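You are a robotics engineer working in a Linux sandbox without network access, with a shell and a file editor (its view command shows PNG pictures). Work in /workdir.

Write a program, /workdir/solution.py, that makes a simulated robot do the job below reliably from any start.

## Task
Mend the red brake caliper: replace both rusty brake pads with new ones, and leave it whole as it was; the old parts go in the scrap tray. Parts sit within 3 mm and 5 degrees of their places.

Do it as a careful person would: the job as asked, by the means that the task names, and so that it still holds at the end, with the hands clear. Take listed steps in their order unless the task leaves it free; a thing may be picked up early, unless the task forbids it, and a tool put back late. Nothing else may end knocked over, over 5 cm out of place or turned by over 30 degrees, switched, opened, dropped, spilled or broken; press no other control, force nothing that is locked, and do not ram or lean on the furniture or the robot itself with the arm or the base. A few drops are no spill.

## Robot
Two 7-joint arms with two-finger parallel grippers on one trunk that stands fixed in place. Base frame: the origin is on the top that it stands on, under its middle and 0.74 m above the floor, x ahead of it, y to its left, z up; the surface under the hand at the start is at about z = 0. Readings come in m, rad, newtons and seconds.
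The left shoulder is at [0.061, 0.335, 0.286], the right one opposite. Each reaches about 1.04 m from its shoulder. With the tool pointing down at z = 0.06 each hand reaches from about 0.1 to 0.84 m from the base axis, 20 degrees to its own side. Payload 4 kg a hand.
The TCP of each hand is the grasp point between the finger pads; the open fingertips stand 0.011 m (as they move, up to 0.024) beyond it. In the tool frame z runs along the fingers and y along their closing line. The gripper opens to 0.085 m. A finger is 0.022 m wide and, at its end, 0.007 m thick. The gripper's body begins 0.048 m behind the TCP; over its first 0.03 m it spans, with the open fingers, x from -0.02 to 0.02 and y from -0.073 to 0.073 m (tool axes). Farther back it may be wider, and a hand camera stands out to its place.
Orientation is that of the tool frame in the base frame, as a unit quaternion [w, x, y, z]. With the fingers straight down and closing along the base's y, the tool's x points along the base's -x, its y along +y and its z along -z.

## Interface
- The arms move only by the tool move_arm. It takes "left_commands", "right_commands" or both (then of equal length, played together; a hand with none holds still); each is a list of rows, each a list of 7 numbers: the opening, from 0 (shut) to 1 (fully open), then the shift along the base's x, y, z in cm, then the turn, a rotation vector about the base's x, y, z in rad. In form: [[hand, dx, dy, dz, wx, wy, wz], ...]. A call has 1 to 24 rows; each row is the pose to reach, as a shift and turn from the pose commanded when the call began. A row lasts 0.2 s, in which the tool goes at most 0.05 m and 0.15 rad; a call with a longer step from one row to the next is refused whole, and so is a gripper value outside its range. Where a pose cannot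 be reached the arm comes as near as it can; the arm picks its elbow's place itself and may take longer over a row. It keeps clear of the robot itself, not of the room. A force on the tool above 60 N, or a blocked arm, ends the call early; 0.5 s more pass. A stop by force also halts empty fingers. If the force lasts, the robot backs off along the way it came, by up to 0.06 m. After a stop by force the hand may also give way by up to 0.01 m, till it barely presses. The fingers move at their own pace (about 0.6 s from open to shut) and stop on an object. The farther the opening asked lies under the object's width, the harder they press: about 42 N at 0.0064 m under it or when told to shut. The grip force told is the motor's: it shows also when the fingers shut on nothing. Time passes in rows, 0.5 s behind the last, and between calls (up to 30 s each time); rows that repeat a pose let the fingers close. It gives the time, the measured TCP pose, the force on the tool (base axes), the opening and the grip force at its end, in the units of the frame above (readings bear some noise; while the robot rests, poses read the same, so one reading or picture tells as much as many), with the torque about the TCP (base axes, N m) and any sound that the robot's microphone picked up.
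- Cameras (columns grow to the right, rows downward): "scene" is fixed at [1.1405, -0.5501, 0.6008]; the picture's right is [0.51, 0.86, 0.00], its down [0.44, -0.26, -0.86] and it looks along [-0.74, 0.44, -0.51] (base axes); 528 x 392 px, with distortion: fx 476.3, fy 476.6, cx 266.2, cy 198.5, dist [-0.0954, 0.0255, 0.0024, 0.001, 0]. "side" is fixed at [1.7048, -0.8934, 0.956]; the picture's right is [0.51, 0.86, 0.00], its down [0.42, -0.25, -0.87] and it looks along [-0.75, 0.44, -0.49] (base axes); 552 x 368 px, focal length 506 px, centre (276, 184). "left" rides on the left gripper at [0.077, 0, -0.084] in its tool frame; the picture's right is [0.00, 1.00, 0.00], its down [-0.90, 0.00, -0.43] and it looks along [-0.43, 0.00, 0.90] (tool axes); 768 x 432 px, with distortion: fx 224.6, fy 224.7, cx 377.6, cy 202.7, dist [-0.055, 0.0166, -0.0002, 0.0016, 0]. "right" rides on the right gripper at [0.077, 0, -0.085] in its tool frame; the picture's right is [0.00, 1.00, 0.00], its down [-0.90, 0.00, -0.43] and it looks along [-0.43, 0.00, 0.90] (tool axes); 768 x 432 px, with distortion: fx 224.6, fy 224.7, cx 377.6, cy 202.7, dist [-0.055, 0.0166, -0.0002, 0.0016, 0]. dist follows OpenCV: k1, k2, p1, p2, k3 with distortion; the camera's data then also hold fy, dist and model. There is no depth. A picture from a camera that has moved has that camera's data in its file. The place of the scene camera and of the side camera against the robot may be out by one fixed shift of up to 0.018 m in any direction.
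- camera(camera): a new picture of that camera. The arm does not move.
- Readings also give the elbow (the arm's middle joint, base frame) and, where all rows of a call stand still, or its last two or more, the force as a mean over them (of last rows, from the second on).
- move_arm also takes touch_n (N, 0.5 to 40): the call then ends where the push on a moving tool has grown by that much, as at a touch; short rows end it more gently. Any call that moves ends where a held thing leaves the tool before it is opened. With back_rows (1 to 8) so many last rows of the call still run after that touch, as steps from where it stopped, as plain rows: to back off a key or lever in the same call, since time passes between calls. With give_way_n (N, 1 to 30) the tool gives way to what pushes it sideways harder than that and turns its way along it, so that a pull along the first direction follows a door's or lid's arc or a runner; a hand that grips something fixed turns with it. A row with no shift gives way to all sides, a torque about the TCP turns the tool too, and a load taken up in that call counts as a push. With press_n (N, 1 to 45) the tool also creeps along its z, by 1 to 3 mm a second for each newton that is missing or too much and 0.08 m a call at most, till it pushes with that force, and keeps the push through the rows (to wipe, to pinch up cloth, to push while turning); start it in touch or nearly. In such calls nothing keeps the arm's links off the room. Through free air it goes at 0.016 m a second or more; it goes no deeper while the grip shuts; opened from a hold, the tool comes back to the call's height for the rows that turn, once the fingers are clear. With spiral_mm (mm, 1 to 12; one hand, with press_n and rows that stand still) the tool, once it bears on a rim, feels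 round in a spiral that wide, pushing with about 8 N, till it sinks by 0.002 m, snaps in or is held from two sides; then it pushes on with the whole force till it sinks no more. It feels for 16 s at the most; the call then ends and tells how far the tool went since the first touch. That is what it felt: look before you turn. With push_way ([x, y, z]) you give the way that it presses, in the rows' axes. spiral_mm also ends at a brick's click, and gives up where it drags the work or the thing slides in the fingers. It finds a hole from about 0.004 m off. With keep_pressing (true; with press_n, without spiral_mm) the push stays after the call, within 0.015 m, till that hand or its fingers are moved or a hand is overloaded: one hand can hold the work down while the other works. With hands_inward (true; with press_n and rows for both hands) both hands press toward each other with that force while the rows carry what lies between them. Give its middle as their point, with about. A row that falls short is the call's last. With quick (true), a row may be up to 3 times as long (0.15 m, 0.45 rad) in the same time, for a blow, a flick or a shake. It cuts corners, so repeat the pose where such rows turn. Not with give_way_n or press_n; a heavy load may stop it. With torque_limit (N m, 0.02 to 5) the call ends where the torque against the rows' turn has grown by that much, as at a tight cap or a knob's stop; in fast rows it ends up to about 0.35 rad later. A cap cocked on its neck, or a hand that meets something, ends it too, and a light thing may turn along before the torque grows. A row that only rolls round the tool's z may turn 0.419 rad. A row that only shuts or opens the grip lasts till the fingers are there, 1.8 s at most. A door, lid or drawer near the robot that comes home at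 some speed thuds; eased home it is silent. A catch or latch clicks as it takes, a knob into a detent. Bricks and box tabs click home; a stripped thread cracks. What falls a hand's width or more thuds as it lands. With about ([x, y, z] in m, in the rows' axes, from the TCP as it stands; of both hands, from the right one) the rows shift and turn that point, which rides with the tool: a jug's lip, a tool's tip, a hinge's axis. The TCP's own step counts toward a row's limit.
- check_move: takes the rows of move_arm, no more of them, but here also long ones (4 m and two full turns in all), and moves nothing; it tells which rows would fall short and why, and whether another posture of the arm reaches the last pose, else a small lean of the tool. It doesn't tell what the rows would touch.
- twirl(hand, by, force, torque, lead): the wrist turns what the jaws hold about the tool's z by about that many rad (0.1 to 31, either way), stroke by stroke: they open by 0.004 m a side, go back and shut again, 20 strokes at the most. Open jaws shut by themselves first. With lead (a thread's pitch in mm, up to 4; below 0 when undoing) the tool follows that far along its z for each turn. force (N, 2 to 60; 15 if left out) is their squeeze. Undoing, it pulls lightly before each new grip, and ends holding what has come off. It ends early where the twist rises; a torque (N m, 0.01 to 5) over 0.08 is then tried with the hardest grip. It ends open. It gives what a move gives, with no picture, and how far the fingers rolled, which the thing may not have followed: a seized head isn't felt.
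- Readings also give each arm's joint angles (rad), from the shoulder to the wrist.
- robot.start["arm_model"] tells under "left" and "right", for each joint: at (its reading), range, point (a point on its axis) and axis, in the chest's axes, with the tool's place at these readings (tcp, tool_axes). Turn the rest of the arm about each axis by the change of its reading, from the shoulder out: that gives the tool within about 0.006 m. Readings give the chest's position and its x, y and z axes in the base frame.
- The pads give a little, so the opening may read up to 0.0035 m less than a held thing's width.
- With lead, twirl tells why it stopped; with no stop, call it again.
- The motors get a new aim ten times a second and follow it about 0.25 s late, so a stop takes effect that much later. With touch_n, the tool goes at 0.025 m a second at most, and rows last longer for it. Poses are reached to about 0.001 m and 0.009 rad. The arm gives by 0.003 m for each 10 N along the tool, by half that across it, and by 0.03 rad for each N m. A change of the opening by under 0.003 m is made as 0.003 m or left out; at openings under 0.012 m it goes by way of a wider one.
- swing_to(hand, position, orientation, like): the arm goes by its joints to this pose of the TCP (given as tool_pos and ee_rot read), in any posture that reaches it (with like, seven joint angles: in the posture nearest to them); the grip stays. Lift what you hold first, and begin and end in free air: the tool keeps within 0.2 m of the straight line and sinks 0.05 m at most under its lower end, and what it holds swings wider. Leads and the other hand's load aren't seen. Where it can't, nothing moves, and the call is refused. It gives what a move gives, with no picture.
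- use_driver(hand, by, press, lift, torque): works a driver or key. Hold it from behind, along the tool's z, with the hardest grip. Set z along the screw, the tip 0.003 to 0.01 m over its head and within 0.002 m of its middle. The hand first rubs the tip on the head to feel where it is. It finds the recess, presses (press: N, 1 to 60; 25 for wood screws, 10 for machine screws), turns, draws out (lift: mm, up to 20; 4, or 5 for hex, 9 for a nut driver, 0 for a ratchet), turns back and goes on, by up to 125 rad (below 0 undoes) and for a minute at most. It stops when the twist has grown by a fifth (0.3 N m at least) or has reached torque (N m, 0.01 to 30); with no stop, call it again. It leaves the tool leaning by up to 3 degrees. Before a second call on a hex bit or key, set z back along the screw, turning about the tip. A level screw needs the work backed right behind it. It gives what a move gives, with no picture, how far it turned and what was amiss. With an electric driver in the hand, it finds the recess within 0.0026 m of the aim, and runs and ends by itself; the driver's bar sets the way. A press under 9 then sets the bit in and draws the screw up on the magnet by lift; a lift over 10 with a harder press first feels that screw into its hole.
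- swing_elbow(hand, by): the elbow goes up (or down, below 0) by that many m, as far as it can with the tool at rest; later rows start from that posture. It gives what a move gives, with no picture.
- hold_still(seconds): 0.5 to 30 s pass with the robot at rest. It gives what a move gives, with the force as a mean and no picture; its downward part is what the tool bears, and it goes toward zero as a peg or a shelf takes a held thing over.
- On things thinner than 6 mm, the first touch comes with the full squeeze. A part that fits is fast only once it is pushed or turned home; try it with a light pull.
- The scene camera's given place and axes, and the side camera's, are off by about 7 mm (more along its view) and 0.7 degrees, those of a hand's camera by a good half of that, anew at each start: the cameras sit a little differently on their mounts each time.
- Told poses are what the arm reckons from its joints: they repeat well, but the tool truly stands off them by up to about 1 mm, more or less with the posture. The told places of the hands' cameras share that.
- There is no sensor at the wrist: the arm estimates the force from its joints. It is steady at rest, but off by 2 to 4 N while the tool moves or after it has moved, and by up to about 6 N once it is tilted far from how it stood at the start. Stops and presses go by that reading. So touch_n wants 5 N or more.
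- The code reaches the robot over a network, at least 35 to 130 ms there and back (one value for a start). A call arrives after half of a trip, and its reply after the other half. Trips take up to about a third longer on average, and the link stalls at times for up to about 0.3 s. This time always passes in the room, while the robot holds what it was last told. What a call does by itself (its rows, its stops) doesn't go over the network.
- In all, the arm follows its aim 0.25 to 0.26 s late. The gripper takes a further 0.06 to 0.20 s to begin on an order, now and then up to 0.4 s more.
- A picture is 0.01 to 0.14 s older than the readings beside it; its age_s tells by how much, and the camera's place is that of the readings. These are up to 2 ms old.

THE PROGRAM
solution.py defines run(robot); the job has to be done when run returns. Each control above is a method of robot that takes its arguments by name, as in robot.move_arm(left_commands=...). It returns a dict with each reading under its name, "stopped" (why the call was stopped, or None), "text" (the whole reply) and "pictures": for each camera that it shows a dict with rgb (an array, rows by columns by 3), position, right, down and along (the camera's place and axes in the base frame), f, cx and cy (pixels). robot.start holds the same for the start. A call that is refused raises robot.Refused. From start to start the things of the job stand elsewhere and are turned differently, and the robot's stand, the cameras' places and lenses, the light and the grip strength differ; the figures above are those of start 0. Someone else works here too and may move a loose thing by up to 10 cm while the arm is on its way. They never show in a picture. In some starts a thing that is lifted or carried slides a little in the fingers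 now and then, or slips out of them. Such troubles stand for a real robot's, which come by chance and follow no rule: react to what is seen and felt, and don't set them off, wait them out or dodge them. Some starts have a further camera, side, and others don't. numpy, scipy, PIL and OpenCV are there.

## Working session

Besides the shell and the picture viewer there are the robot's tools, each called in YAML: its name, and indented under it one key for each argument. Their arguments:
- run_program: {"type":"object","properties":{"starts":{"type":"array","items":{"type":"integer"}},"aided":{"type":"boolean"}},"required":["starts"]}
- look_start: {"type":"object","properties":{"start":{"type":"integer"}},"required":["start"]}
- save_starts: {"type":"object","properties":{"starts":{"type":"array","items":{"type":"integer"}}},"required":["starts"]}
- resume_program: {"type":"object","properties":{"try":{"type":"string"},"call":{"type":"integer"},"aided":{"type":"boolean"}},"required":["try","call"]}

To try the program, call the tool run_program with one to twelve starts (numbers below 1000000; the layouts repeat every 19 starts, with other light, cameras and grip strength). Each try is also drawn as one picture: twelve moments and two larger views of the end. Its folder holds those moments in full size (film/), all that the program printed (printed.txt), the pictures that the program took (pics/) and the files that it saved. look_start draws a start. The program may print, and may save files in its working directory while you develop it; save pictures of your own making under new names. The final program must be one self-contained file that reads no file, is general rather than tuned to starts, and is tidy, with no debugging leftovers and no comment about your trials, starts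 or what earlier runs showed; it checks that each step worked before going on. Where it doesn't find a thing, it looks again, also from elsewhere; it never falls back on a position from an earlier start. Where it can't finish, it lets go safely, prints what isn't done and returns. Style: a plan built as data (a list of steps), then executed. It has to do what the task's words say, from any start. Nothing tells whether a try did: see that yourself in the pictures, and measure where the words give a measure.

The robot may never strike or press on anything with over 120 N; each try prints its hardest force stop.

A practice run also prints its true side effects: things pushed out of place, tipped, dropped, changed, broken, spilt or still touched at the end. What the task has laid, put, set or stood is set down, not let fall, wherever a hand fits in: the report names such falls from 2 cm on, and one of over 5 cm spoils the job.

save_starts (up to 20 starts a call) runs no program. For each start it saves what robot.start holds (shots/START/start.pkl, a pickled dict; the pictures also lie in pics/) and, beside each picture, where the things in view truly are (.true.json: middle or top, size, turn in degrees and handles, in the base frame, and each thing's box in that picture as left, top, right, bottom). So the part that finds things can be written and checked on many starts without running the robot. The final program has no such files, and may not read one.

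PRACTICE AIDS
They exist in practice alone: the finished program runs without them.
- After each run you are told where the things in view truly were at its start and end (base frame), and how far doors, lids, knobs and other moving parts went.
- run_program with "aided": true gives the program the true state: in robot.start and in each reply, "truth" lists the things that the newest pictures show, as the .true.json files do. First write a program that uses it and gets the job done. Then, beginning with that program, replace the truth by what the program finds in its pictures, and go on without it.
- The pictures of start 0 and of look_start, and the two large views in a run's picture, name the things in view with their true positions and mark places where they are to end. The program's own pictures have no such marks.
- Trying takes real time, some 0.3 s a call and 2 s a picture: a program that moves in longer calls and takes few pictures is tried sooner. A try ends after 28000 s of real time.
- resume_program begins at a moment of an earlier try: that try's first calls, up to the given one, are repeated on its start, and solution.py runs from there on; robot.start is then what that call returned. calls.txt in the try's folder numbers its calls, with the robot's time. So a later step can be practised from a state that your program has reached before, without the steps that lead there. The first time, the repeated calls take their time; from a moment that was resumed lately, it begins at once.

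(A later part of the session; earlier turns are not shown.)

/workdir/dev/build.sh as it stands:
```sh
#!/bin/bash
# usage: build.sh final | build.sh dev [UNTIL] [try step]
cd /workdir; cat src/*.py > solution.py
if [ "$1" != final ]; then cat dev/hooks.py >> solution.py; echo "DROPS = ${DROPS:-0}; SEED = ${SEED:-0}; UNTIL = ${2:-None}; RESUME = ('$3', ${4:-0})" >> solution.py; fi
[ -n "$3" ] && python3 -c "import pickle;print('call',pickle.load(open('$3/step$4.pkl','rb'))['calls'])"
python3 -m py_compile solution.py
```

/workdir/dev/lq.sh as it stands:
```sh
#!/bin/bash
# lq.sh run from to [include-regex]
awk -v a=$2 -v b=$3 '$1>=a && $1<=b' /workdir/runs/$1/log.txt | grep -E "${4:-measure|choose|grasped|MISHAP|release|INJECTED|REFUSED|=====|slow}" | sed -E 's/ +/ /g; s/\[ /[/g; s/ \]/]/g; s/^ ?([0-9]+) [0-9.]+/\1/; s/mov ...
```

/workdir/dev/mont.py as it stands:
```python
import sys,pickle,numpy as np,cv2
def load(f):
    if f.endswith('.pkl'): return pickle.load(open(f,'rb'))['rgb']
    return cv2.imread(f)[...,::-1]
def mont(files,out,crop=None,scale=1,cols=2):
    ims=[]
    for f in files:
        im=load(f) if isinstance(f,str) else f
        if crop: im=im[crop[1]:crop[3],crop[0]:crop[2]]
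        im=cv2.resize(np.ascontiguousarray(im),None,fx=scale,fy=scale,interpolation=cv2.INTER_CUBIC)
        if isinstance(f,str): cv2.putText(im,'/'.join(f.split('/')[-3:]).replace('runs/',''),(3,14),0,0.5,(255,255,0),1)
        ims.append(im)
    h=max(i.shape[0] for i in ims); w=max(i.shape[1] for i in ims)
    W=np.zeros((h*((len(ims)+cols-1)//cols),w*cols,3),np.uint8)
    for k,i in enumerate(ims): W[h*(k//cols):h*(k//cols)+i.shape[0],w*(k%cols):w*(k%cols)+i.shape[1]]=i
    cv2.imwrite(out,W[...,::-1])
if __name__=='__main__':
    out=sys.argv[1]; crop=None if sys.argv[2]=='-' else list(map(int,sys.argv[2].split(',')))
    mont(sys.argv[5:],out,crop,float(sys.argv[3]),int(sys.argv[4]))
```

```bash
cd /workdir && W=170 dev/lq.sh 030_start178 345 545 'measure|choose|grasped|MISHAP|release|felt|=====' ; echo; W=170 dev/lq.sh 030_start175 395 505 'measure|choose|grasped|MISHAP|release|felt|====='
```

```text
347 measure new pad True [451 -135 72] ypr [0.2 0. 0.] seat [0. 0. 0.] err [0.3 0.6 0.5] ty 0.0 tilt 0
347 ===== put the spring back cpu 51 pics 50
352 measure spring True [560 -280 11] ypr [60 0. 0.] err [0.1 0. -0.6] ty 60 tilt 0
352 choose grip [0. 0. 34] [-0. -0. -10] w 14 cost 0.00 goal [469 -135 84] tool z [-0. -0. -10]
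364 grasped spring [560 -280 34] w 13
374 felt spring [-0.1 0.4 9.4] 8
379 felt spring [0.6 0.2 5.8] 8
385 felt spring [-0.6 1.9 9.2] 8
396 felt spring [0. -1.5 7.] 8
401 felt spring [-0.9 -0.7 7.] 8
407 felt spring [1.1 0. 5.5] 8
411 felt spring [0.5 3.7 11] 8
418 felt spring [0.2 -2.3 11] 8
418 MISHAP in fit the spring does not go in
420 choose grip [-0.1 0. 34] [-0. 0. -10] w 14 cost 0 goal [560 -280 0.] tool z [-0. -0. -10]
423 release spring [559 -280 15] ypr [59 0.3 0.2] [0.1 -1.6 0.4]
433 measure spring True [559 -281 11] ypr [60 -0. -0.] err [0. -0. -0.7] ty 60 tilt 0
433 choose grip [-0. 0. 34] [-0. 0. -10] w 14 cost 0.00 goal [469 -135 84] tool z [-0. -0. -10]
445 grasped spring [559 -280 34] w 13
456 felt spring [0.2 0.4 4.4] 8
463 felt spring [-0.4 -0.4 3.6] 8
472 felt spring [1.2 2.5 8.4] 8
481 felt spring [0. -1.5 4.6] 8
486 felt spring [-1. 0.1 3.] 8
497 felt spring [1.1 -0.1 4.] 8
503 felt spring [-0.6 3.1 10] 8
514 felt spring [-0.4 -2.1 5.1] 8
514 MISHAP in fit the spring does not go in
516 choose grip [0.7 0. 34] [0. -0. -10] w 14 cost 0 goal [560 -280 0.] tool z [0. 0. -10]
521 release spring [560 -280 13] ypr [59 0.2 0.2] [-0.2 0.3 2.8]
531 measure spring True [559 -280 11] ypr [60 -0. -0.] err [-0.2 -0.5 -0.7] ty 60 tilt 0
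531 choose grip [0. 0. 34] [-0. 0. -10] w 14 cost 0.00 goal [469 -135 84] tool z [-0. -0. -10]
541 grasped spring [560 -280 33] w 13

396 measure spring True [580 -279 11] ypr [-29 0. -0.] err [0.4 0.1 -0.7] ty -30 tilt 0
396 choose grip [0. -0. 34] [-0. 0. -10] w 14 cost 0.00 goal [469 -134 84] tool z [-0. -0. -10]
405 grasped spring [580 -279 34] w 13
412 felt spring [0.1 -0. 6.1] 8
417 felt spring [-0.1 0.1 6.] 8
425 felt spring [0.7 1.5 8.9] 8
436 felt spring [0.4 -1.3 5.9] 8
444 felt spring [-0.8 -0.3 5.6] 8
450 felt spring [1.4 -0.1 6.4] 8
459 felt spring [-0.9 2. 9.3] 8
466 felt spring [-1.2 -2.7 7.6] 8
466 MISHAP in fit the spring does not go in
468 choose grip [0.4 -0. 34] [0. -0. -10] w 14 cost 0 goal [580 -280 0.] tool z [0. -0. -10]
471 release spring [579 -280 14] ypr [-29 0.4 -0.3] [0.5 -0.3 1.1]
482 measure spring True [579 -280 11] ypr [-29 0. 0.] err [-0.3 0.2 -0.7] ty -30 tilt 0
482 choose grip [0. -0. 34] [-0. -0. -10] w 14 cost 0.00 goal [469 -134 84] tool z [-0. -0. -10]
491 grasped spring [579 -280 33] w 13
505 felt spring [-0.3 -0.2 -0.] 8
```

```bash
cd /workdir && for r in runs/02[6-9]_* runs/030_*; do echo "$(basename $r) $(sed -n '/put the spring back/,/push the first/p' $r/log.txt | grep 'felt spring' | sed -E 's/.*\[ *//; s/ *\].*//' | awk '{printf "(%s %s %s) ",$1,$2,$3}' | cut -c1-200)"; done; W=150 dev/lq.sh 030_start178 364 390 '.' | grep -v search;  W=150 dev/lq.sh 030_start178 541 560 '.' | grep -v search
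```

```text
026_start10 (0.3 0.3 -0.5) 
026_start15 (-0.3 0.7 4.) (0.2 0.8 4.1) (0. 1.4 4.1) (-0.2 -1.9 6.9) (-1.9 -0.4 2.8) (1.1 0. 4.2) (-1.3 3.5 5.) (-0.9 -2.2 2.9) (-0.4 0. -0.3) 
026_start3 (0.4 0.3 -0.1) 
026_start5 (0.2 0.3 -0.3) 
026_start8 (-0.7 0.5 -0.2) 
026_start9 
027_start115 (0.2 -0.1 -0.) 
027_start116 (-0.1 0. 0.) 
027_start118 (0.7 0.1 0.1) 
027_start119 (0.5 0.2 0.) 
027_start121 (0.2 0. -0.1) 
027_start122 (-0.1 0.2 0.1) 
027_start126 (-0.2 0.3 -0.1) 
027_start127 (0.3 -0.2 -0.2) 
027_start130 (-0.1 0.7 -0.1) 
027_start132 
028_start133 
028_start134 (-0.1 0.1 0.1) 
028_start139 
028_start141 (-0.5 0.3 0.) 
028_start144 
028_start147 (-0. 0.3 0.1) 
028_start148 (-0. 0.4 -0.1) 
028_start151 (-0.4 0.6 3.9) (-0.6 1. 3.5) (-0.7 1.6 5.5) (-0.8 -0.9 7.6) (-2.2 0.1 4.4) (1. -0.3 8.8) (-0.2 2.7 11.3) (-1. -3.3 11.6) (-0.9 -0.5 3.2) (0. 0.2 0.5) 
029_start152 (0.3 -0.3 2.7) (0.3 1.7 4.2) (0.3 -1.1 2.1) (-1.1 -0.8 1.4) 
029_start153 (-0.7 0.2 -0.5) 
029_start157 (0.2 -0. 0.2) 
029_start158 (-0.8 0.5 0.) 
029_start161 (-0.2 0.3 -0.) 
029_start166 (0.1 0. -0.) 
029_start167 
029_start169 (0.1 0.4 -0.1) 
030_start170 (-0.4 -0.1 0.1) 
030_start171 (0.5 0.2 0.1) 
030_start172 (-0.3 -0.1 0.) 
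030_start173 (0.8 0.5 3.1) (-0.2 -0.1 -0.4) 
030_start175 (0.1 -0. 6.1) (-0.1 0.1 6.) (0.7 1.5 8.9) (0.4 -1.3 5.9) (-0.8 -0.3 5.6) (1.4 -0.1 6.4) (-0.9 2. 9.3) (-1.2 -2.7 7.6) (-0.3 -0.2 -0.) 
030_start177 (-0.1 0.3 -0.) 
030_start178 (-0.1 0.4 9.4) (0.6 0.2 5.8) (-0.6 1.9 9.2) (0. -1.5 7.) (-0.9 -0.7 7.) (1.1 0. 5.5) (0.5 3.7 11.1) (0.2 -2.3 11.1) (0.2 0.4 4.4) (-0.4 -0.4 3.6) (1.2 2.5 8.4) (0. -1.5 4.6) (-1. 0.1 3.) (1.1 -0.1 4.)
030_start182 (0.6 -0.2 -0.4) 
030_start183 (-0.1 0.1 -0.3) 
030_start184 (0. 0.4 -0.1) 
030_start187 (-0.2 -0. -0.4) 
030_start188 (0.6 0.6 0.) 
364 grasped spring [560 -280 34] w 13
374 ! [469 -134 127] [0.9 -1.7 0.4] touch 8
374 felt spring [-0.1 0.4 9.4] 8
377 ! [470 -135 124] [1.5 -0.9 2.2] touch 8
379 ! [470 -135 124] [0.6 -0.9 0.9] touch 8
379 felt spring [0.6 0.2 5.8] 8
385 ! [468 -133 127] [-0.8 -0.7 1.6] touch 8
385 felt spring [-0.6 1.9 9.2] 8
541 grasped spring [560 -280 33] w 13
546 ! [471 -135 122] [-1.5 -0.2 -0.1] touch 8
548 ! [469 -135 120] [0.9 -3.1 1.8] touch 8
550 ! [469 -135 120] [-0.1 -1.4 0.9] touch 8
550 felt spring [-0.2 0.2 2.6] 8
554 ! [470 -135 121] [1. -2.4 0.3] touch 8
556 ! [469 -135 119] [0.5 -3.3 1.6] touch 8
558 ! [469 -135 119] [-0.5 -0.9 -0.6] touch 8
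558 felt spring [0.1 0.2 1.6] 8
559 release spring [469 -135 96] ypr [0.2 0. 0.] seat [-0.1 0.1 1.6] [-0.8 -1. -0.8]
```

```bash
cd /workdir && sed -n 372,382p runs/030_start178/calls.txt | cut -c1-200; cat > solution.py <<'E'
import numpy as np, cv2
np.set_printoptions(precision=1,suppress=True)
def run(robot):
    def pic(n):
        r=robot.camera(camera='right'); cv2.imwrite(f'x{n}.png',r['pictures']['right']['rgb'][...,::-1])
        t=r.get('truth'); t=t['things'] if isinstance(t,dict) else t
        for x in t:
            if 'spring' in x['name'] or 'new' in x['name']: print('   ',x['name'],1e3*np.array(x['centre']),x['yaw'],x['tilt'])
    pic(0)
    for k in range(12):
        r=robot.move_arm(right_commands=[[0,0,0,-0.1,0,0,0]]*4)
        print(k,1e3*np.array(r['right_tool_pos']),np.array(r['right_force']),100*np.array(r['right_moment']),round(1e3*r['right_width'],1),r['stopped'])
        if k in (5,11): pic(k)
E
```

```text
372 760.3 s move_arm
373 761.1 s move_arm
374 762.5 s move_arm
375 764.0 s move_arm
376 765.8 s move_arm
377 767.5 s move_arm
378 768.3 s move_arm
379 769.6 s move_arm
380 771.2 s move_arm
381 773.0 s move_arm
382 773.7 s move_arm
```

resume_program:
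  try: "030_start178"
  call: 379
  aided: true

```text
start 178: the program ran to its end; ended at 786 s after 15 calls; force stops 0; side effects: bc spring is still touched; picture: runs/031_start178/film.png
truly, at the start (base frame, m): new brake pad middle [0.198, -0.155, 0.036], turned 0.0 degrees; new brake pad middle [0.262, -0.155, 0.036], turned 0.0 degrees; cross spring middle [0.47, -0.135, 0.095], turned 0.0 degrees; pad pin middle [0.472, -0.162, 0.096], turned -92.0 degrees; pad pin middle [0.472, -0.108, 0.096], turned -92.0 degrees; pin clip middle [0.429, -0.135, 0.106], turned 0.0 degrees; rusty brake pad middle [0.448, -0.135, 0.072], turned 0.0 degrees; rusty brake pad middle [0.492, -0.135, 0.072], turned 180.0 degrees; scrap top [0.785, -0.157, 0.004], turned -2.0 degrees; leaflet middle [0.521, 0.155, 0.133], turned 6.0 degrees
truly, at the end (base frame, m): new brake pad middle [0.489, -0.135, 0.072], turned 180.0 degrees; new brake pad middle [0.451, -0.136, 0.072], turned 0.0 degrees; cross spring middle [0.47, -0.134, 0.095], turned 0.0 degrees; pad pin middle [0.619, -0.121, 0.004], turned -12.0 degrees; pad pin middle [0.342, -0.199, 0.004], turned -9.0 degrees; pin clip middle [0.641, -0.26, 0.003], turned -165.0 degrees; rusty brake pad middle [0.833, -0.171, 0.008], turned 1.0 degrees; rusty brake pad middle [0.757, -0.149, 0.008], turned 9.0 degrees; scrap top [0.785, -0.157, 0.004], turned -2.0 degrees; leaflet middle [0.521, 0.155, 0.133], turned 6.0 degrees; scrap tray middle [0.785, -0.157, 0.015], turned -2.0 degrees
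    new brake pad [ 489. -135.   72.] 180.0 0
    new brake pad [ 451. -136.   72.] 0.0 0
    cross spring [ 470. -135.   95.] 0.0 0
0 [ 469.7 -135.2  124.2] [ 1.5 -2.   3.3] [ 4. 14.  5.] 13.9 None
1 [ 469.9 -135.2  124.2] [ 1.4 -0.8  5.4] [ 7. 20.  9.] 13.9 None
2 [ 470.3 -135.   124.2] [-0.1 -2.5  6.4] [10.  9.  2.] 13.9 None
3 [ 470.3 -135.   124.2] [-0.3 -1.7  8.6] [13. 19.  0.] 13.9 None
4 [ 470.3 -134.9  124.2] [-1.  -1.9 10.1] [10.  7.  5.] 13.9 None
5 [ 470.4 -134.9  124.2] [-1.7 -2.2 12.2] [9. 8. 8.] 13.9 None
    new brake pad [ 489. -135.   72.] 180.0 0
    new brake pad [ 451. -136.   72.] 0.0 0
    cross spring [ 470. -135.   95.] 0.0 0
6 [ 470.5 -134.9  124.2] [-2.  -2.5 14.2] [ 8. 14.  6.] 13.9 None
7 [ 470.6 -134.7  124.2] [-1.1 -3.3 16. ] [ 7. 19.  8.] 13.9 None
8 [ 470.6 -134.6  124.2] [-1.6 -3.5 17.9] [ 9. 19.  7.] 13.9 None
9 [ 470.7 -134.5  124. ] [-2.1 -3.9 19.4] [ 8. 18.  7.] 13.9 None
10 [ 470.7 -134.6  123. ] [-2.4 -4.3 19.8] [ 8. 17.  7.] 13.9 None
11 [ 470.7 -134.6  122.7] [-2.  -3.2 20.9] [14. 15.  7.] 13.9 None
    new brake pad [ 489. -135.   72.] 180.0 0
    new brake pad [ 451. -136.   72.] 0.0 0
    cross spring [ 470. -134.   95.] 0.0 0
```

```bash
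cd /workdir && dev/build.sh dev; W=170 dev/lq.sh 030_start182 362 400 '.' ; cat dev/e27.py; cat dev/lib.py
```

```text
364 search old pad 0.44 0.84 [779 -108 8.6] ypr [135 -88 -53] err [-0.1 1.2 0.6] ty 80 tilt 90
364 fit old pad 0.60 [780 -108 8.6] ypr [172 -89 -89] err [0.1 1.3 0.6] ty 80 tilt 90
364 search old pad 0.43 0.84 [779 -108 7.1] ypr [82 -90 0.] err [-0.1 1.4 -0.9] ty 80 tilt 90
364 fit old pad 0.54 [780 -107 7.1] ypr [82 -90 0.] err [0.2 2.1 -0.9] ty 80 tilt 90
364 search old pad 0.42 0.83 [780 -107 7.1] ypr [82 -90 0.] err [0.2 2.1 -0.9] ty 80 tilt 90
364 judge 1.54
364 measure old pad True [780 -107 7.1] ypr [82 -90 0.] err [0.2 2.1 -0.9] ty 80 tilt 90
364 ===== scrap the old pad cpu 46 pics 44
364 find old pad
369 search old pad 0.25 0.67 [451 -134 73] ypr [-4.8 -1.6 -0.9] seat [4.3 0.2 1.] err [0.3 0.8 1.6] ty -4.0 tilt 0
369 fit old pad 0.54 [452 -135 73] ypr [-4.6 -1.9 -0.1] seat [5.2 -0.6 1.3] err [1. -0.4 1.9] ty -4.0 tilt 0
369 search old pad 0.23 0.65 [450 -134 72] ypr [-5.2 -0. -0.] seat [3. 0.8 0.1] err [-0.2 0.8 0.6] ty -4.0 tilt 0
369 fit old pad 0.56 [450 -135 72] ypr [-3.8 -0. -0.] seat [3.1 -0.2 0.1] err [-0.1 -0.1 0.6] ty -4.0 tilt 0
369 search old pad 0.20 0.62 [450 -135 72] ypr [-3.8 -0. -0.] seat [3.1 -0.2 0.1] err [-0.1 -0.1 0.6] ty -4.0 tilt 0
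369 judge 1.11
369 fit scrap tray 0.63 [749 -126 15] ypr [173 0. 0.] err [1.1 1.4 0.] ty -6.0 tilt 0
369 search old pad 0.25 0.66 [451 -134 73] ypr [-4.8 -3.2 0.4] seat [5.6 0.3 1.] err [0.6 0.2 1.7] ty -4.0 tilt 0
369 search old pad 0.26 0.68 [451 -134 73] ypr [-4.7 -3.9 -0.9] seat [6.2 0.1 0.6] err [0.9 0.8 1.3] ty -4.0 tilt 0
369 fit old pad 0.54 [452 -135 73] ypr [-4.4 -3.1 -0.4] seat [6.4 -0.9 1.1] err [1.5 -0.5 1.8] ty -4.0 tilt 0
369 search old pad 0.24 0.65 [451 -134 72] ypr [-5.6 -0. -0.] seat [3.2 0.9 0.] err [0. 0.8 0.5] ty -4.0 tilt 0
369 fit old pad 0.57 [451 -135 72] ypr [-3.8 -0. -0.] seat [3.1 -0.2 0.] err [-0. -0.1 0.5] ty -4.0 tilt 0
369 search old pad 0.20 0.62 [451 -135 72] ypr [-3.8 -0. -0.] seat [3.1 -0.2 0.] err [-0. -0.1 0.5] ty -4.0 tilt 0
369 judge 1.11
369 search old pad 0.29 0.68 [454 -105 37] ypr [-0.8 20 11] seat [-3.5 35 -30] err [3.9 29 -34] ty -4.0 tilt 0
369 search old pad 0.41 0.79 [453 -110 33] ypr [1.7 31 0.9] seat [-10 24 -32] err [2.6 24 -38] ty -4.0 tilt 0
369 fit old pad 0.87 [454 -111 33] ypr [2.2 32 1.4] seat [-10 23 -32] err [3. 23 -38] ty -4.0 tilt 0
369 search old pad 0.33 0.72 [454 -111 33] ypr [2.2 32 1.4] seat [-10 23 -32] err [3. 23 -38] ty -4.0 tilt 0
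369 judge 1.53
369 search old pad 0.45 0.88 [455 -114 26] ypr [129 -62 27] seat [-15 28 -30] err [4.5 20 -45] ty -4.0 tilt 0
369 search old pad 0.24 0.67 [451 -118 30] ypr [137 -61 27] seat [-20 21 -27] err [-0. 16 -41] ty -4.0 tilt 0
369 fit old pad 0.34 [450 -117 30] ypr [136 -61 27] seat [-20 22 -27] err [-0.4 17 -41] ty -4.0 tilt 0
369 search old pad 0.19 0.61 [450 -117 30] ypr [136 -61 27] seat [-20 22 -27] err [-0.4 17 -41] ty -4.0 tilt 0
369 judge 0.72
369 measure old pad True [454 -111 33] ypr [2.2 32 1.4] seat [-10 23 -32] err [3. 23 -38] ty -4.0 tilt 0
372 fit scrap tray 0.90 [748 -127 15] ypr [174 0. 0.] err [0.3 0.7 0.] ty -6.0 tilt 0
372 choose: none
372 drag old pad
372 choose: none
372 MISHAP in drag there is no way to move the old pad
372 recover
373 find old pad
385 search old pad 0.41 0.75 [462 -109 28] ypr [0.4 24 -13] seat [2. 18 -38] err [11 26 -43] ty -4.0 tilt 0
385 fit old pad 0.40 [451 -135 73] ypr [0.9 -5.9 -2.] seat [6.9 -2. 0.6] err [0.4 -0.5 1.4] ty -4.0 tilt 0
385 search old pad 0.18 0.67 [451 -133 72] ypr [-4.5 -0. -0.] seat [3.1 1.4 0.1] err [-0. 1.5 0.6] ty -4.0 tilt 0
385 fit old pad 0.63 [450 -135 72] ypr [-3.7 -0. -0.] seat [3. -0.2 0.1] err [-0.2 -0.1 0.6] ty -4.0 tilt 0
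385 search old pad 0.16 0.66 [450 -135 72] ypr [-3.7 -0. -0.] seat [3. -0.2 0.1] err [-0.2 -0.1 0.6] ty -4.0 tilt 0
385 judge 1.09
385 fit scrap tray 0.68 [750 -126 15] ypr [173 0. 0.] err [2.2 1.3 0.] ty -6.0 tilt 0
385 search old pad 0.18 0.67 [451 -134 73] ypr [-5. -2.4 -1.1] seat [4.6 -0.4 0.7] err [0.1 0.4 1.4] ty -4.0 tilt 0
385 search old pad 0.19 0.70 [451 -134 74] ypr [-4.8 -3.5 -1.2] seat [5.9 -0.4 1.5] err [0.8 0.4 2.2] ty -4.0 tilt 0
385 fit old pad 0.66 [450 -134 72] ypr [-3.7 0. 0.7] seat [3. 0.5 0.] err [-0.2 0.2 0.5] ty -4.0 tilt 0
385 search old pad 0.18 0.67 [450 -134 72] ypr [-4.5 0. 0.] seat [2.9 0.4 0.] err [-0.3 0.4 0.5] ty -4.0 tilt 0
385 fit old pad 0.64 [450 -135 72] ypr [-3.7 0. 0.] seat [2.9 -0.2 0.] err [-0.2 -0.1 0.5] ty -4.0 tilt 0
385 search old pad 0.16 0.66 [450 -135 72] ypr [-3.7 0. 0.] seat [2.9 -0.2 0.] err [-0.2 -0.1 0.5] ty -4.0 tilt 0
385 judge 1.11
385 search old pad 0.33 0.63 [466 -114 29] ypr [110 87 99] seat [-9.5 13 -6.2] err [15 20 -42] ty -4.0 tilt 0
385 search old pad 0.33 0.66 [465 -113 28] ypr [-177 81 177] seat [-9.6 18 -2.7] err [14 21 -43] ty -4.0 tilt 0
385 fit old pad 0 [465 -113 28] ypr [-177 81 177] seat [-9.6 18 -2.7] err [14 21 -43] ty -4.0 tilt 0
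385 search old pad 0.33 0.66 [465 -113 28] ypr [-177 81 177] seat [-9.6 18 -2.7] err [14 21 -43] ty -4.0 tilt 0
385 judge 0.66
385 search old pad 0.25 0.65 [470 -108 25] ypr [179 -85 -140] seat [51 47 -16] err [19 27 -46] ty -4.0 tilt 0
385 search old pad 0.33 0.74 [477 -108 25] ypr [-177 -78 -136] seat [56 49 -13] err [26 26 -46] ty -4.0 tilt 0
385 fit old pad 0.20 [476 -108 25] ypr [-176 -78 -136] seat [55 49 -13] err [25 26 -46] ty -4.0 tilt 0
385 search old pad 0.06 0.43 [476 -108 25] ypr [-176 -78 -136] seat [55 49 -13] err [25 26 -46] ty -4.0 tilt 0
385 judge 0.32
385 measure old pad True [450 -135 72] ypr [-3.7 0. 0.] seat [2.9 -0.2 0.] err [-0.2 -0.1 0.5] ty -4.0 tilt 0
385 slow measure 16
388 fit scrap tray 0.93 [748 -127 15] ypr [174 0. 0.] err [0.4 0.7 0.] ty -6.0 tilt 0
388 choose grip [4. 0. 57] [0. -0. -10] w 8 cost 0.00 goal [739 -138 14] tool z [7. -0.7 -7.1]
392 search old pad 0.25 0.72 [450 -132 72] ypr [-4.2 0. 0.] seat [2.5 2.5 0.] err [-0.7 2.5 0.5] ty -4.0 tilt 0
392 fit old pad 0.77 [450 -133 72] ypr [-3.7 0. 0.] seat [2.9 1.7 0.] err [-0.2 1.8 0.5] ty -4.0 tilt 0
399 grasped old pad [450 -134 97] w 8.10
# run:part:m|s:calls  -> measure or spot from the saved belief
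exec(open('/workdir/dev/lib.py').read())
np.set_printoptions(precision=1)
_s=search; LAST=[]
def search(t,*a,**k): r=_s(t,*a,**k); LAST.append(round(float(r[0]),2)); return r
_j=Job.judge; M=[]
def judge(s,*a): r=_j(s,*a); M.append(round(float(r[0]),2)); return r
Job.judge=judge
def far(job,p,vs,within):
    m,p.pose=job.spot(p,vs,job.hints(p,vs,within)); return m
ims=[]
for a in sys.argv[1:]:
    run,name,kind,cs=a.split(':')[:4]; run=run if '_' in run else '028_start'+run; cs=[int(c) for c in cs.split(',')]
    vs=[load(run,x)[1] for x in cs]; job=load(run,cs[0])[0]; p=job.parts[name]; job.worker.held=None
    ts=[t for v in vs for t in v.truth if t['name']==[x for k,x in _NAMES.items() if name.endswith(k)][0]]
    ts=[t for t in ts if not any(norm(1e3*np.array(t['centre'])-o.centre)<6 for o in job.parts.values() if o is not p and o.pose is not None and type(o) is type(p))]
    if not ts: print(a,'not in view'); continue
    t=ts[0]; T=1e3*np.array(t['centre'])
    if len(a.split(':'))>4: p.pose=shift(*T+eval(a.split(':')[4])-p.centre)@p.pose
    prior=p.centre; LAST.clear(); M.clear(); t0=time.time()
    r=job.measure(p,vs) if kind=='m' else far(job,p,vs,170 if kind=="s" else 2000)
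    print(a,'prior',prior,'true',T,t['yaw'],t['tilt'],'->',r,p.centre-T,'ypr',Rotation.from_matrix(p.pose[:3,:3]).as_euler('ZYX',True),'tilt %.0f'%np.degrees(np.arccos(np.clip(p.pose[2,2],-1,1))),LAST[-3:],M,'%.0fs'%(time.time()-t0))
    ims+=[draw(v,[p],job.bench.others(p),around=T,half=70,scale=2) for v in vs[:3]]+[np.zeros((280,280,3),np.uint8)]*max(0,3-len(vs))
W=6; ims+=[ims[0]*0]*(-len(ims)%W)
from PIL import Image
Image.fromarray(np.vstack([np.hstack(ims[i:i+W]) for i in range(0,len(ims),W)])).save('/tmp/m.png')
import pickle,glob,json,time,sys,os
for _f in sorted(glob.glob('/workdir/src/*.py')): exec(compile(open(_f).read(),_f,'exec'))
np.set_printoptions(precision=2,suppress=True,linewidth=170)
exec(open('/workdir/dev/mont.py').read().split('if __name__')[0])
class H_: pass
def V(f,lens=None,wood=None):
    p=pickle.load(open(f,'rb')); h=H_(); h.pose=frame(p['tR'],1e3*np.array(p['tp'])); h.width=p['width']*1e3
    v=View(p,h); v.truth=p['truth']['things'] if isinstance(p['truth'],dict) else p['truth']; v.tool=h.pose; v.name=f
    if lens is not None: v.pose=v.pose@lens
    v.white=v.wood() if wood is None else wood; v.tones=v.tones-v.white
    return v
def true_caliper(s):
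    s%=19
    return shift(530,135)@turn('z',180) if s in (6,8,9,12,16,18) else shift(165,-70)@turn('z',-90) if s in (1,15) else shift(470,-135)
def seated(C,new=False):
    P=lambda:pad_shape('blue',15) if new else pad_shape('rust',8)
    return [Thing('pad',P(),C@shift(-26,0,40)),Thing('pad',P(),C@shift(26,0,40)@turn('z',180)),Thing('spring',spring_shape(),C@shift(z=84)),
      Thing('pin',pin_shape(),C@shift(2,-27.5,96)),Thing('pin',pin_shape(),C@shift(2,27.5,96)),Thing('clip',clip_shape(),C@shift(-41,0,106))]
def draw(v,things,others=(),crop=None,scale=2,around=None,half=60):
    if around is not None:
        u=np.clip(v.project(around)[0],half,v.size-half).astype(int); crop=(u[0]-half,u[1]-half,u[0]+half,u[1]+half)
    crop=crop or (0,0,*v.size)
    im=cv2.resize(np.clip(v.rgb[crop[1]:crop[3],crop[0]:crop[2]],0,255).astype(np.uint8),None,fx=scale,fy=scale,interpolation=cv2.INTER_CUBIC)
    for t in things:
        for u in v.outline(t,[o for o in [*things,*others] if o is not t])[1]: cv2.circle(im,tuple(np.round(((u-crop[:2]+0.5)*scale-0.5)*4).astype(int).tolist()),2,(0,255,0),-1,shift=2)
    return im
def err(A,B): return gap(B,A)*[1,1,1,57.3,57.3,57.3]

class FakeRobot:
    Refused=Exception
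    def __init__(s,start): s.start=start
_NAMES = {'clip': 'pin clip', 'spring': 'cross spring', 'pin': 'pad pin', 'old pad': 'rusty brake pad', 'new pad': 'new brake pad', 'scrap tray': 'scrap tray'}
_jobs={}
def load(run,call):
    """job with state restored at that picture, and its view"""
    p=pickle.load(open(f'/workdir/runs/{run}/v/{call:04d}.pkl','rb')); d=p['state']
    if p['rgb'].ndim==1: p['rgb']=cv2.imdecode(p['rgb'],1)
    if run not in _jobs:
        if len(_jobs)>2: _jobs.clear()
        _jobs[run]=Job(FakeRobot(pickle.load(open([f for f in (f'/workdir/runs/{run}/start.pkl','/workdir/runs/028_start141/start.pkl') if os.path.exists(f)][0],'rb'))))
    job=_jobs[run]
    for t in job.bench.things: t.pose,t.seat=d['poses'].get(t.name,(t.pose,None))
    b=job.bench; b.wood=np.unpackbits(d['maps'][0]).reshape(b.free.shape)>0; b.bare=b.widen(b.wood,[t for t in (job.caliper,job.rack,job.tray) if t.pose is not None]); b.learn([])
    hand=[h for h in job.hands if h.side==d['side']][0]; w=job.worker=Worker(hand,b)
    w.lens,w.wood,hand.aim,hand.opening,w.held,w.grip=d['lens'],d['wood'],d['aim'],d['opening'],job.parts.get(d['held']),d['grip'] and Grip(*d['grip'])
    hand.pose,hand.width,hand.angles=d['pose'],d['width'],d['angles']; hand.text=''
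    hand.picture=lambda:p
    v=w.picture(); v.truth=p['truth']; v.call=call
    return job,v
def calls(run): return sorted(int(os.path.basename(f)[:4]) for f in glob.glob(f'/workdir/runs/{run}/v/*.pkl'))
def true(v,part):
    name=[x for k,x in _NAMES.items() if part.name.endswith(k)][0]
    ts=[t for t in v.truth if t['name']==name]
    return min(ts,key=lambda t:norm(1e3*np.array(t['centre'])-part.centre)) if ts else None
```

```bash
cd /workdir && W=170 dev/lq.sh 030_start183 680 724 '.' | cut -c1-150; W=150 dev/lq.sh 030_start187 660 945 'measure|choose|grasped|MISHAP|release|felt|=====|drag|find|left the'
```

```text
683 ! [553 135 132] [-1.8 2.4 0.4] touch 8 heard: snap
686 release clip [571 135 106] ypr [179 0.2 -0.2] seat [-0.6 -0.2 0.5] [-1.3 0.8 -2.7]
688 find clip
693 search clip 0.20 0.59 [571 135 101] ypr [179 -1.8 4.8] seat [-0.4 0.3 -4.7] err [0.2 0. -4.7] ty 180 tilt 0
693 fit clip 0.78 [571 136 102] ypr [179 -2.6 6.2] seat [-0.4 -0.7 -3.5] err [0.2 1. -3.5] ty 180 tilt 0
693 search clip 0.11 0.50 [571 136 102] ypr [179 -2.6 6.2] seat [-0.4 -0.7 -3.5] err [0.2 1. -3.5] ty 180 tilt 0
693 judge 0.99
693 fit scrap tray 1.00 [256 230 15] ypr [4.5 0. 0.] err [-2. 0.6 0.] ty -176 tilt 0
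693 search clip 0.35 0.65 [545 147 71] ypr [-15 44 4.2] seat [25 -12 -34] err [-25 12 -34] ty 180 tilt 0
693 search clip 0.35 0.65 [545 147 71] ypr [-16 42 4.8] seat [24 -12 -34] err [-25 12 -34] ty 180 tilt 0
693 fit clip 0.00 [545 147 71] ypr [-16 42 4.8] seat [25 -12 -34] err [-25 12 -34] ty 180 tilt 0
693 search clip 0.34 0.64 [545 147 71] ypr [-16 42 4.8] seat [25 -12 -34] err [-25 12 -34] ty 180 tilt 0
693 judge 0.68
693 measure clip True [571 136 102] ypr [179 -2.6 6.2] seat [-0.4 -0.7 -3.5] err [0.2 1. -3.5] ty 180 tilt 0
693 choose grip [9.7 0.4 28] [-5. 0. -8.7] w 20 cost 0.01 goal [570 135 106] tool z [5. -0. -8.7]
695 search clip 0.22 0.60 [569 134 102] ypr [-178 -2.6 6.2] seat [1.1 1.1 -3.5] err [-1.3 -0.8 -3.5] ty 180 tilt 0
695 fit clip 0.69 [572 134 102] ypr [176 -2.6 6.2] seat [-2.1 1. -3.5] err [1.9 -0.7 -3.5] ty 180 tilt 0
702 grasped clip [563 137 131] w 21
703 ! [563 137 131] [-0.8 -2.1 1.3] touch 15
703 felt clip [-0.4 0.3 -3.4] 15
704 ! [563 140 201] [-0.5 1.5 -0.3] heard: pop
714 ! [561 135 130] [-5.4 4. 20] heard: snap
715 release clip [571 136 102] ypr [179 0.4 0.1] seat [-1. -0.8 -3.7] [0.4 -1.1 3.1]
717 find clip
722 search clip 0.22 0.60 [570 135 101] ypr [-178 -1. 1.9] seat [-0.1 -0.1 -4.8] err [-0.2 0.4 -4.8] ty -180 tilt 0
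722 fit clip 0.83 [571 135 105] ypr [179 -1.4 0.2] seat [-0.5 -0.3 -0.5] err [0.3 0.6 -0.5] ty -180 tilt 0
722 search clip -0.03 0.38 [570 135 106] ypr [179 0. 0.] seat [0. 0. 0.] err [-0.2 0.3 0.] ty -180 tilt 0
722 judge 0.77
722 measure clip True [570 135 106] ypr [179 0. 0.] seat [0. 0. 0.] err [-0.2 0.3 0.] ty -180 tilt 0
724 end cpu 82 pics 90
663 measure pin True [527 108 95] ypr [-180 0. 0.] seat [-0.3 0. 0.] err [-0.4 0.3 -0.1] ty -91 tilt 90
663 ===== snap the clip on cpu 94 pics 91
663 find clip
668 measure clip True [651 195 2.9] ypr [-24 -90 0.] err [-1.4 0.6 -0.1] ty -24 tilt 90
668 choose: none
668 choose grip [15 -0. -8.] [-10 0. 0.] w 72 cost 3.00 goal [700 260 3.] tool z [-0. 0. -10]
679 MISHAP in grasp the fingers missed the clip
681 find clip
689 measure clip True [653 197 3.] ypr [-20 -90 0.] err [-1.4 1.1 0.] ty -20 tilt 90
689 choose: none
689 choose grip [14 -0. -8.] [-10 0. 0.] w 72 cost 4.75 goal [700 260 3.] tool z [-0. 0. -10]
699 ! [665 193 29] [0. 0.4 3.6] stopped in row 1 (left hand): the held thing left the tool; the commanded pose is now the measured one
699 MISHAP in grasp the fingers missed the clip
701 find clip
711 measure clip True [645 166 2.9] ypr [-30 -90 0.] err [-0.8 0.1 -0.1] ty -30 tilt 90
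711 choose: none
711 choose grip [15 0. -8.] [-10 0. 0.] w 72 cost 5.35 goal [720 260 3.] tool z [-0. 0. -10]
720 MISHAP in grasp the fingers missed the clip
722 find clip
733 measure clip True [652 175 3.] ypr [-25 -90 0.] err [-0.5 0.4 0.] ty -26 tilt 90
733 choose: none
733 choose grip [14 -0. -8.] [-10 0. 0.] w 72 cost 7.74 goal [720 260 3.] tool z [-0. 0. -10]
744 MISHAP in grasp the fingers missed the clip
746 find clip
756 measure clip True [654 175 3.1] ypr [-21 -90 0.] err [-0.7 0.8 0.1] ty -22 tilt 90
756 choose: none
756 choose grip [14 -0. -8.] [-10 0. 0.] w 72 cost 9.35 goal [720 260 3.] tool z [-0. 0. -10]
765 ! [664 171 27] [-0.7 0.4 3.2] stopped in row 1 (left hand): the held thing left the tool; the commanded pose is now the measured one
765 MISHAP in grasp the fingers missed the clip
767 find clip
777 measure clip True [654 175 3.] ypr [-22 -90 0.] err [-1.4 0.6 -0.] ty -22 tilt 90
777 choose: none
777 choose grip [15 -0. -8.] [-10 0. 0.] w 72 cost 11 goal [720 260 3.] tool z [-0. 0. -10]
788 MISHAP in grasp the fingers missed the clip
790 find clip
800 measure clip True [655 176 3.] ypr [-21 -90 0.] err [-0.7 0.4 0.] ty -21 tilt 90
800 choose: none
800 choose grip [14 -0. -8.] [-10 0. 0.] w 72 cost 13 goal [720 260 3.] tool z [-0. 0. -10]
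809 MISHAP in grasp the fingers missed the clip
811 find clip
821 measure clip True [660 186 2.9] ypr [-17 -90 0.] err [-0.5 0.3 -0.1] ty -17 tilt 90
821 choose: none
821 choose grip [15 -0. -8.] [-10 0. 0.] w 72 cost 13 goal [720 260 3.] tool z [-0. 0. -10]
832 MISHAP in grasp the fingers missed the clip
834 find clip
844 measure clip True [662 185 3.1] ypr [-18 -90 0.] err [-0.7 0.4 0.1] ty -18 tilt 90
      2 844 choose: none
844 choose grip [23 -0. 8.] [-10 0. 0.] w 20 cost 13 goal [360 80 3.] tool z [0. 0. -10]
854 grasped clip [655 187 27] w 19
861 release clip [360 79 3.6] ypr [-146 -89 56] [0. 0.4 2.9]
863 find clip
872 measure clip True [359 80 2.9] ypr [-89 -90 0.] err [-1.4 1. -0.1] ty -90 tilt 90
872 choose: none
872 choose grip [25 0. 16] [-9.1 0. -4.2] w 20 cost 2.44 goal [700 260 3.] tool z [4.1 -1.1 -9.1]
882 grasped clip [359 96 26] w 19
889 release clip [700 259 2.3] ypr [154 -89 -169] [0.3 0.4 2.7]
891 find clip
900 measure clip True [700 260 3.] ypr [-14 -90 0.] err [-1.5 0.1 -0.] ty -15 tilt 90
900 choose grip [18 -0. 25] [-3.4 0. -9.4] w 20 cost 0.80 goal [570 135 106] tool z [3.4 0. -9.4]
914 grasped clip [675 266 19] w 19
927 felt clip [-0.9 -0.2 0.9] 8
929 release clip [570 136 102] ypr [179 0.1 0.1] seat [-0.6 -0.3 -3.3] [2. 1.8 2.5]
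931 find clip
941 measure clip True [570 135 106] ypr [-180 0. 0.] seat [0. 0. 0.] err [-1. 0.8 -0.] ty 180 tilt 0
```

```bash
cd /workdir && grep -h "grasped clip" runs/0[23]*/log.txt | awk '{for(i=1;i<=NF;i++) if($i=="w") print int($(i+1)+0.5)}' | sort -n | uniq -c | tr '\n' ';'; echo; grep -B12 "fingers missed" runs/02[6-9]*/log.txt runs/030*/log.txt | grep -E "choose grip|missed" | sed -E 's/ +/ /g; s/runs.//; s/.log.txt//; s/goal.*//' | cut -c1-120 | grep -v 187; W=150 dev/lq.sh 030_start177 515 690 'measure|choose|grasped|MISHAP|release|felt|=====|drag|twist|left the'; W=150 dev/lq.sh 030_start182 545 612 'measure|choose|grasped|MISHAP|release|felt|=====|drag|twist|left the'
```

```text
    136 20;      2 21;
028_start139- 309 636.9 choose grip [-25.7 0. 17.1] [ 2.6 -0. -9.7] w 6 cost 4.25 
028_start139: 319 654.7 MISHAP in grasp the fingers missed the second pin
028_start144- 429 933.0 choose grip [ 0. -6.2 32.9] [ 0. 3.4 -9.4] w 14 cost 1.50 
028_start144: 441 953.9 MISHAP in grasp the fingers missed the spring
028_start144- 451 976.5 choose grip [-0. 0. 34.] [ -0. 0. -10.] w 14 cost 0.00 
028_start144: 462 994.4 MISHAP in grasp the fingers missed the spring
028_start144- 473 1020.5 choose grip [ 0. 0. 34.] [ 0. 0. -10.] w 14 cost 0.00 
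028_start144: 484 1043.6 MISHAP in grasp the fingers missed the spring
028_start144- 494 1063.3 choose grip [ 0. 0. 34.] [ -0. -0. -10.] w 14 cost 1.55 
028_start144: 506 1083.8 MISHAP in grasp the fingers missed the spring
029_start161- 688 1399.0 choose grip [23.2 -7.3 23.4] [ 0. 4.1 -9.1] w 6 cost 2.49 
029_start161: 700 1446.5 MISHAP in grasp the fingers missed the second pin
029_start166- 155 315.8 choose grip [ 33.8 -10. 17. ] [ 6.2 5.6 -5.6] w 11 cost 5.02 
029_start166: 166 367.5 MISHAP in grasp the fingers missed the first pin
029_start166- 674 1543.1 choose grip [-20. 7.3 19.4] [ 0. -4.1 -9.1] w 6 cost 4.43 
029_start166: 690 1583.6 MISHAP in grasp the fingers missed the first pin
516 measure spring True [529 135 95] ypr [179 0. 0.] seat [0. 0. 0.] err [-0.4 0. 0.2] ty 180 tilt 0
516 ===== push the pin home cpu 71 pics 72
521 measure pin True [381 118 4.3] ypr [75 -1.7 0.] err [-0. -0. 0.3] ty 163 tilt 88
521 choose grip [3.2 0. 22] [0. 0. -10] w 6 cost 0.25 goal [430 162 96] tool z [-0. -0. -10]
532 grasped pin [381 120 24] w 5.90
541 felt pin [84 0.1 -0.6] 7
580 twist -36 -> 36 [-2. -4.6 -2.5]
582 MISHAP in start the pin does not go in
584 choose grip [3.3 0. 20] [-0. 0. -10] w 6 cost 0 goal [380 120 4.4] tool z [0.1 0.3 -10]
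589 release pin [380 119 4.1] ypr [75 -1.5 0.4] [-1.6 -1.1 0.4]
600 measure pin True [384 138 4.2] ypr [74 -1.7 -0.] err [-0.5 -0.1 0.2] ty 165 tilt 88
600 choose grip [3.2 0. 22] [0. -0. -10] w 6 cost 0.25 goal [430 162 96] tool z [-0. 0. -10]
612 grasped pin [385 141 24] w 5.90
619 felt pin [84 0.2 -0.5] 7
657 twist -36 -> 35 [-1.7 -3.5 -2.]
659 MISHAP in start the pin does not go in
669 measure pin True [456 162 95] ypr [179 0. 0.] seat [71 0. 0.] err [1.5 0.7 -3.1] ty -87 tilt 86
669 choose grip [68 2. 18] [0. -0. -10] w 0 cost 0.25 goal [456 162 96] tool z [-0. 0. -10]
545 felt pin [84 0.1 -0.1] 7
577 twist -36 -> 36 [4.9 2.2 -1.2]
579 MISHAP in start the pin does not go in
590 measure pin True [549 -162 95] ypr [0.1 0. 0.] seat [77 0. 0.] err [-0.7 0. 2.9] ty -95 tilt 93
590 choose grip [68 -2. 18] [-0. 0. -10] w 0 cost 0.00 goal [549 -162 96] tool z [-0. -0. -10]
```

```bash
cd /workdir && W=170 dev/lq.sh 030_start177 578 583 '.'; W=170 dev/lq.sh 030_start177 655 700 '.' | grep -v " fit "; W=170 dev/lq.sh 030_start182 575 585 '.';  W=170 dev/lq.sh 030_start187 524 530 '.'; W=150 dev/lq.sh 030_start172 520 800 'measure|choose|grasped|MISHAP|release|felt|=====|drag|twist|left the|shove'
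```

```text
580 twist -36 -> 36 [-2. -4.6 -2.5]
581 search pin 0.41 0.78 [453 162 96] ypr [-180 -0.4 0.5] seat [74 0.2 0.3] err [0.7 0.4 0.1] ty -90 tilt 90
582 MISHAP in start the pin does not go in
582 recover
657 twist -36 -> 35 [-1.7 -3.5 -2.]
658 search pin 0.37 0.75 [452 162 97] ypr [-179 -0.5 0.3] seat [75 0.5 1.5] err [-2.3 0.1 0.3] ty -89 tilt 89
659 MISHAP in start the pin does not go in
659 recover
661 find pin
669 search pin 0.55 0.96 [456 162 96] ypr [-180 -1.2 0.] seat [70 0.3 0.7] err [1.9 0.3 -2.4] ty -87 tilt 86
669 measure pin True [456 162 95] ypr [179 0. 0.] seat [71 0. 0.] err [1.5 0.7 -3.1] ty -87 tilt 86
669 choose grip [68 2. 18] [0. -0. -10] w 0 cost 0.25 goal [456 162 96] tool z [-0. 0. -10]
678 shoving [136 2.2 16] [9.9 -0.9 -0.4]
679 shoving [133 2.7 16] [17 2.6 0.1]
680 shoving [126 2.4 17] [16 0.4 -0.6]
681 shoving [121 3.1 17] [21 1.9 -1.6]
682 shoving [118 2.7 16] [22 3.3 0.1]
683 shoving [116 2.8 17] [25 3.4 0.]
684 shoving [116 2.8 17] [29 3.8 -1.]
685 shoving [121 2.3 18] [0.1 -0.4 1.5]
685 shove 76 [121 2.3 18] [-0.1 0.4 1.5]
686 find pin
694 search pin 0.51 0.95 [472 162 96] ypr [-179 -0.8 -0.4] seat [55 0.1 0.5] err [-1.2 0.5 -0.6] ty -87 tilt 87
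694 measure pin True [472 162 95] ypr [179 0. 0.] seat [55 0. 0.] err [-1.9 0.6 -1.1] ty -87 tilt 87
694 choose grip [68 2. 18] [0. -0. -10] w 0 cost 0.25 goal [471 162 96] tool z [-0. 0. -10]
577 twist -36 -> 36 [4.9 2.2 -1.2]
578 search pin 0.52 0.92 [550 -161 94] ypr [0.4 -0.3 -0.2] seat [78 0.6 -1.2] err [0. 0.7 -0.4] ty -92 tilt 91
579 MISHAP in start the pin does not go in
579 recover
581 find pin
526 twist -35 -> 35 [-0.6 0.1 -2.4]
527 search pin 0.37 0.78 [451 162 97] ypr [-179 -0.3 -0.2] seat [75 0.7 1.3] err [-10 0.6 1.2] ty -91 tilt 89
528 MISHAP in start the pin does not go in
528 recover
530 find pin
532 grasped pin [241 99 26] w 5.90
540 felt pin [83 -0.1 0.4] 7
554 ! [143 -132 121] [2.2 1.8 0.1] stopped in row 3 (right hand): the held thing left the tool; the commanded pose is now the measured one
554 MISHAP in twist the pin slipped out of the fingers
565 measure pin True [137 -143 95] ypr [-89 0. 0.] seat [71 0. 0.] err [0.9 5.8 3.9] ty 2.0 tilt 96
565 choose grip [68 7.3 16] [-0. -5. -8.7] w 0 cost 1.86 goal [137 -143 96] tool z [-5. -0. -8.7]
583 shove 76 [57 12 21] [9.1 4.1 12]
594 measure pin True [137 -146 95] ypr [-89 0. 0.] seat [74 0. 0.] err [0.9 2.1 3.9] ty 1.0 tilt 96
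594 choose: none
594 MISHAP in insert the pin is out of reach
607 measure pin True [137 -144 95] ypr [-89 0. 0.] seat [72 0. 0.] err [0.9 4.9 3.9] ty 1.0 tilt 96
607 choose grip [68 7.3 16] [-0. -5. -8.7] w 0 cost 1.87 goal [137 -144 96] tool z [-5. -0. -8.7]
626 shove 77 [59 11 21] [6.1 5. 11]
637 measure pin True [137 -145 95] ypr [-89 0. 0.] seat [73 0. 0.] err [0.9 3.7 3.9] ty 1.0 tilt 96
637 choose grip [42 3.4 16] [2.6 -2. -9.4] w 11 cost 2.11 goal [137 -145 96] tool z [-2. -2.6 -9.4]
646 grasped pin [141 -188 112] w 10
647 ! [146 -182 112] [-0.3 -0.3 1.] stopped in row 3 (right hand): the held thing left the tool; the commanded pose is now the measured one
647 MISHAP in twist the pin slipped out of the fingers
658 measure pin True [137 -125 95] ypr [-89 0. 0.] seat [53 0. 0.] err [0.8 23 5.9] ty 2.0 tilt 97
658 choose grip [68 7.3 16] [-0. -5. -8.7] w 0 cost 1.73 goal [137 -125 96] tool z [-5. -0. -8.7]
677 shove 58 [64 10 19] [5.9 0.9 9.]
692 measure pin True [118 -144 42] ypr [32 -64 0.] seat [71 -19 -53] err [-14 4.8 -45] ty -1.0 tilt 100
692 slow measure 18
692 choose: none
692 drag pin
692 choose grip [76 4.5 0.8] [-9.8 -1.6 -1.3] w 0 cost 3.66 goal [118 -189 43] tool z [-1.7 -3. -9.4]
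705 measure pin True [146 -133 47] ypr [119 -61 -0.] seat [61 8.9 -47] err [16 13 -32] ty 0.0 tilt 110
705 choose: none
705 drag pin
705 MISHAP in drag there is no way to move the pin
715 measure pin True [131 -143 82] ypr [-100 18 0.] seat [71 -6.9 -13] err [1.1 3.9 2.4] ty 0.0 tilt 110
715 slow measure 13
715 choose: none
715 choose grip [11 0. 14] [6.2 0. -7.9] w 6 cost 3.56 goal [240 119 4.4] tool z [-0. -6.4 -7.7]
717 MISHAP in take the pin is not where it was
728 measure pin True [132 -134 84] ypr [-100 19 0.] seat [62 -5.3 -11] err [2.6 12 4.] ty 0.0 tilt 110
728 choose: none
728 choose grip [11 0. 14] [6.2 -0. -7.9] w 6 cost 3.53 goal [240 119 4.4] tool z [-0. -6.4 -7.7]
738 grasped pin [129 -150 93] w 5.90
741 felt pin [61 -5.2 38] 15
743 ! [150 -101 167] [0.3 1.5 0.4] stopped in row 7 (right hand): the held thing left the tool; the commanded pose is now the measured one
743 MISHAP in go the pin slipped out of the fingers
753 measure pin False [142 -85 87] ypr [-99 -22 0.] seat [13 5.2 -8.6] err [8.9 61 -34] ty -21 tilt 56
771 measure pin False [155 110 -2.] ypr [-178 -6.5 0.] err [21 257 -124] ty -21 tilt 56
779 measure pin True [88 -104 10] ypr [80 -7.1 -0.] seat [31 -49 -85] err [-35 47 -98] ty -22 tilt 74
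779 choose: none
779 drag pin
779 choose: none
779 MISHAP in drag there is no way to move the pin
791 measure pin True [125 -152 108] ypr [-107 -15 -10] seat [80 -12 12] err [1.5 0.6 3.] ty -21 tilt 78
791 slow measure 15
791 choose grip [-1.4 0. 16] [2.6 -0. -9.7] w 6 cost 1.26 goal [138 -169 96] tool z [-2. -2.6 -9.4]
794 MISHAP in take the pin is not where it was
```

```bash
cd /workdir && awk '($1>=672&&$1<=681)||($1>=714&&$1<=722)||($1>=848&&$1<=856)' runs/030_start187/log.txt | cut -c1-170; sed -n 670,680p runs/030_start187/calls.txt | tr '\n' ';'; grep -h "grasped .* pin" runs/030*/log.txt | sed -E 's/.*\[ *([-0-9.]+) +([-0-9.]+) +([-0-9.]+) *\] w.*/\3/' | awk '$1<40' | sort -n | tr '\n' ' '; grep -m3 -E "release clip|measure clip" runs/030_start187/log.txt | cut -c1-170
```

```text
 679 1320.4   MISHAP in grasp the fingers missed the clip
 679 1320.4   recover
 681 1325.9   find clip
 720 1452.5   MISHAP in grasp the fingers missed the clip
 720 1452.5   recover
 722 1457.5   find clip
 854 1825.4   grasped clip [655.  187.4  27.1] w 19.90 q [-0.2  1.  -0.   1.2  0.   1.   0.1]
670 1309.3 s camera;671 1310.9 s move_arm;672 1311.7 s move_arm;673 1312.4 s move_arm;674 1314.8 s move_arm;675 1316.3 s move_arm;676 1317.1 s move_arm;677 1317.8 s move_arm;678 1318.6 s move_arm;679 1320.4 s move_arm;680 1322.5 s move_arm;24.3 24.3 24.3 24.5 24.6 24.6 24.6 24.6 24.6 24.6 24.7 24.7 24.7 24.7 24.8 24.8 24.8 24.8 24.8 24.8 24.8 24.9 25.1 26.7 26.9   29   79.2     measure clip True [570.  135.8 106. ] ypr [-180.    0.    0.] seat [0. 0. 0.] err [-1.   0.8 -0. ] true yaw 180.0 tilt 0
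  47  119.2   release clip [700.6 260.4  10.7] ypr [-87.6 -89.9  72.5] [-2.4  0.6  1.9]
  55  139.0     measure clip True [651.  194.4   2.9] ypr [-24.4 -90.    0. ] err [-2.  -0.6 -0.1] true yaw -24.0 tilt 90
```

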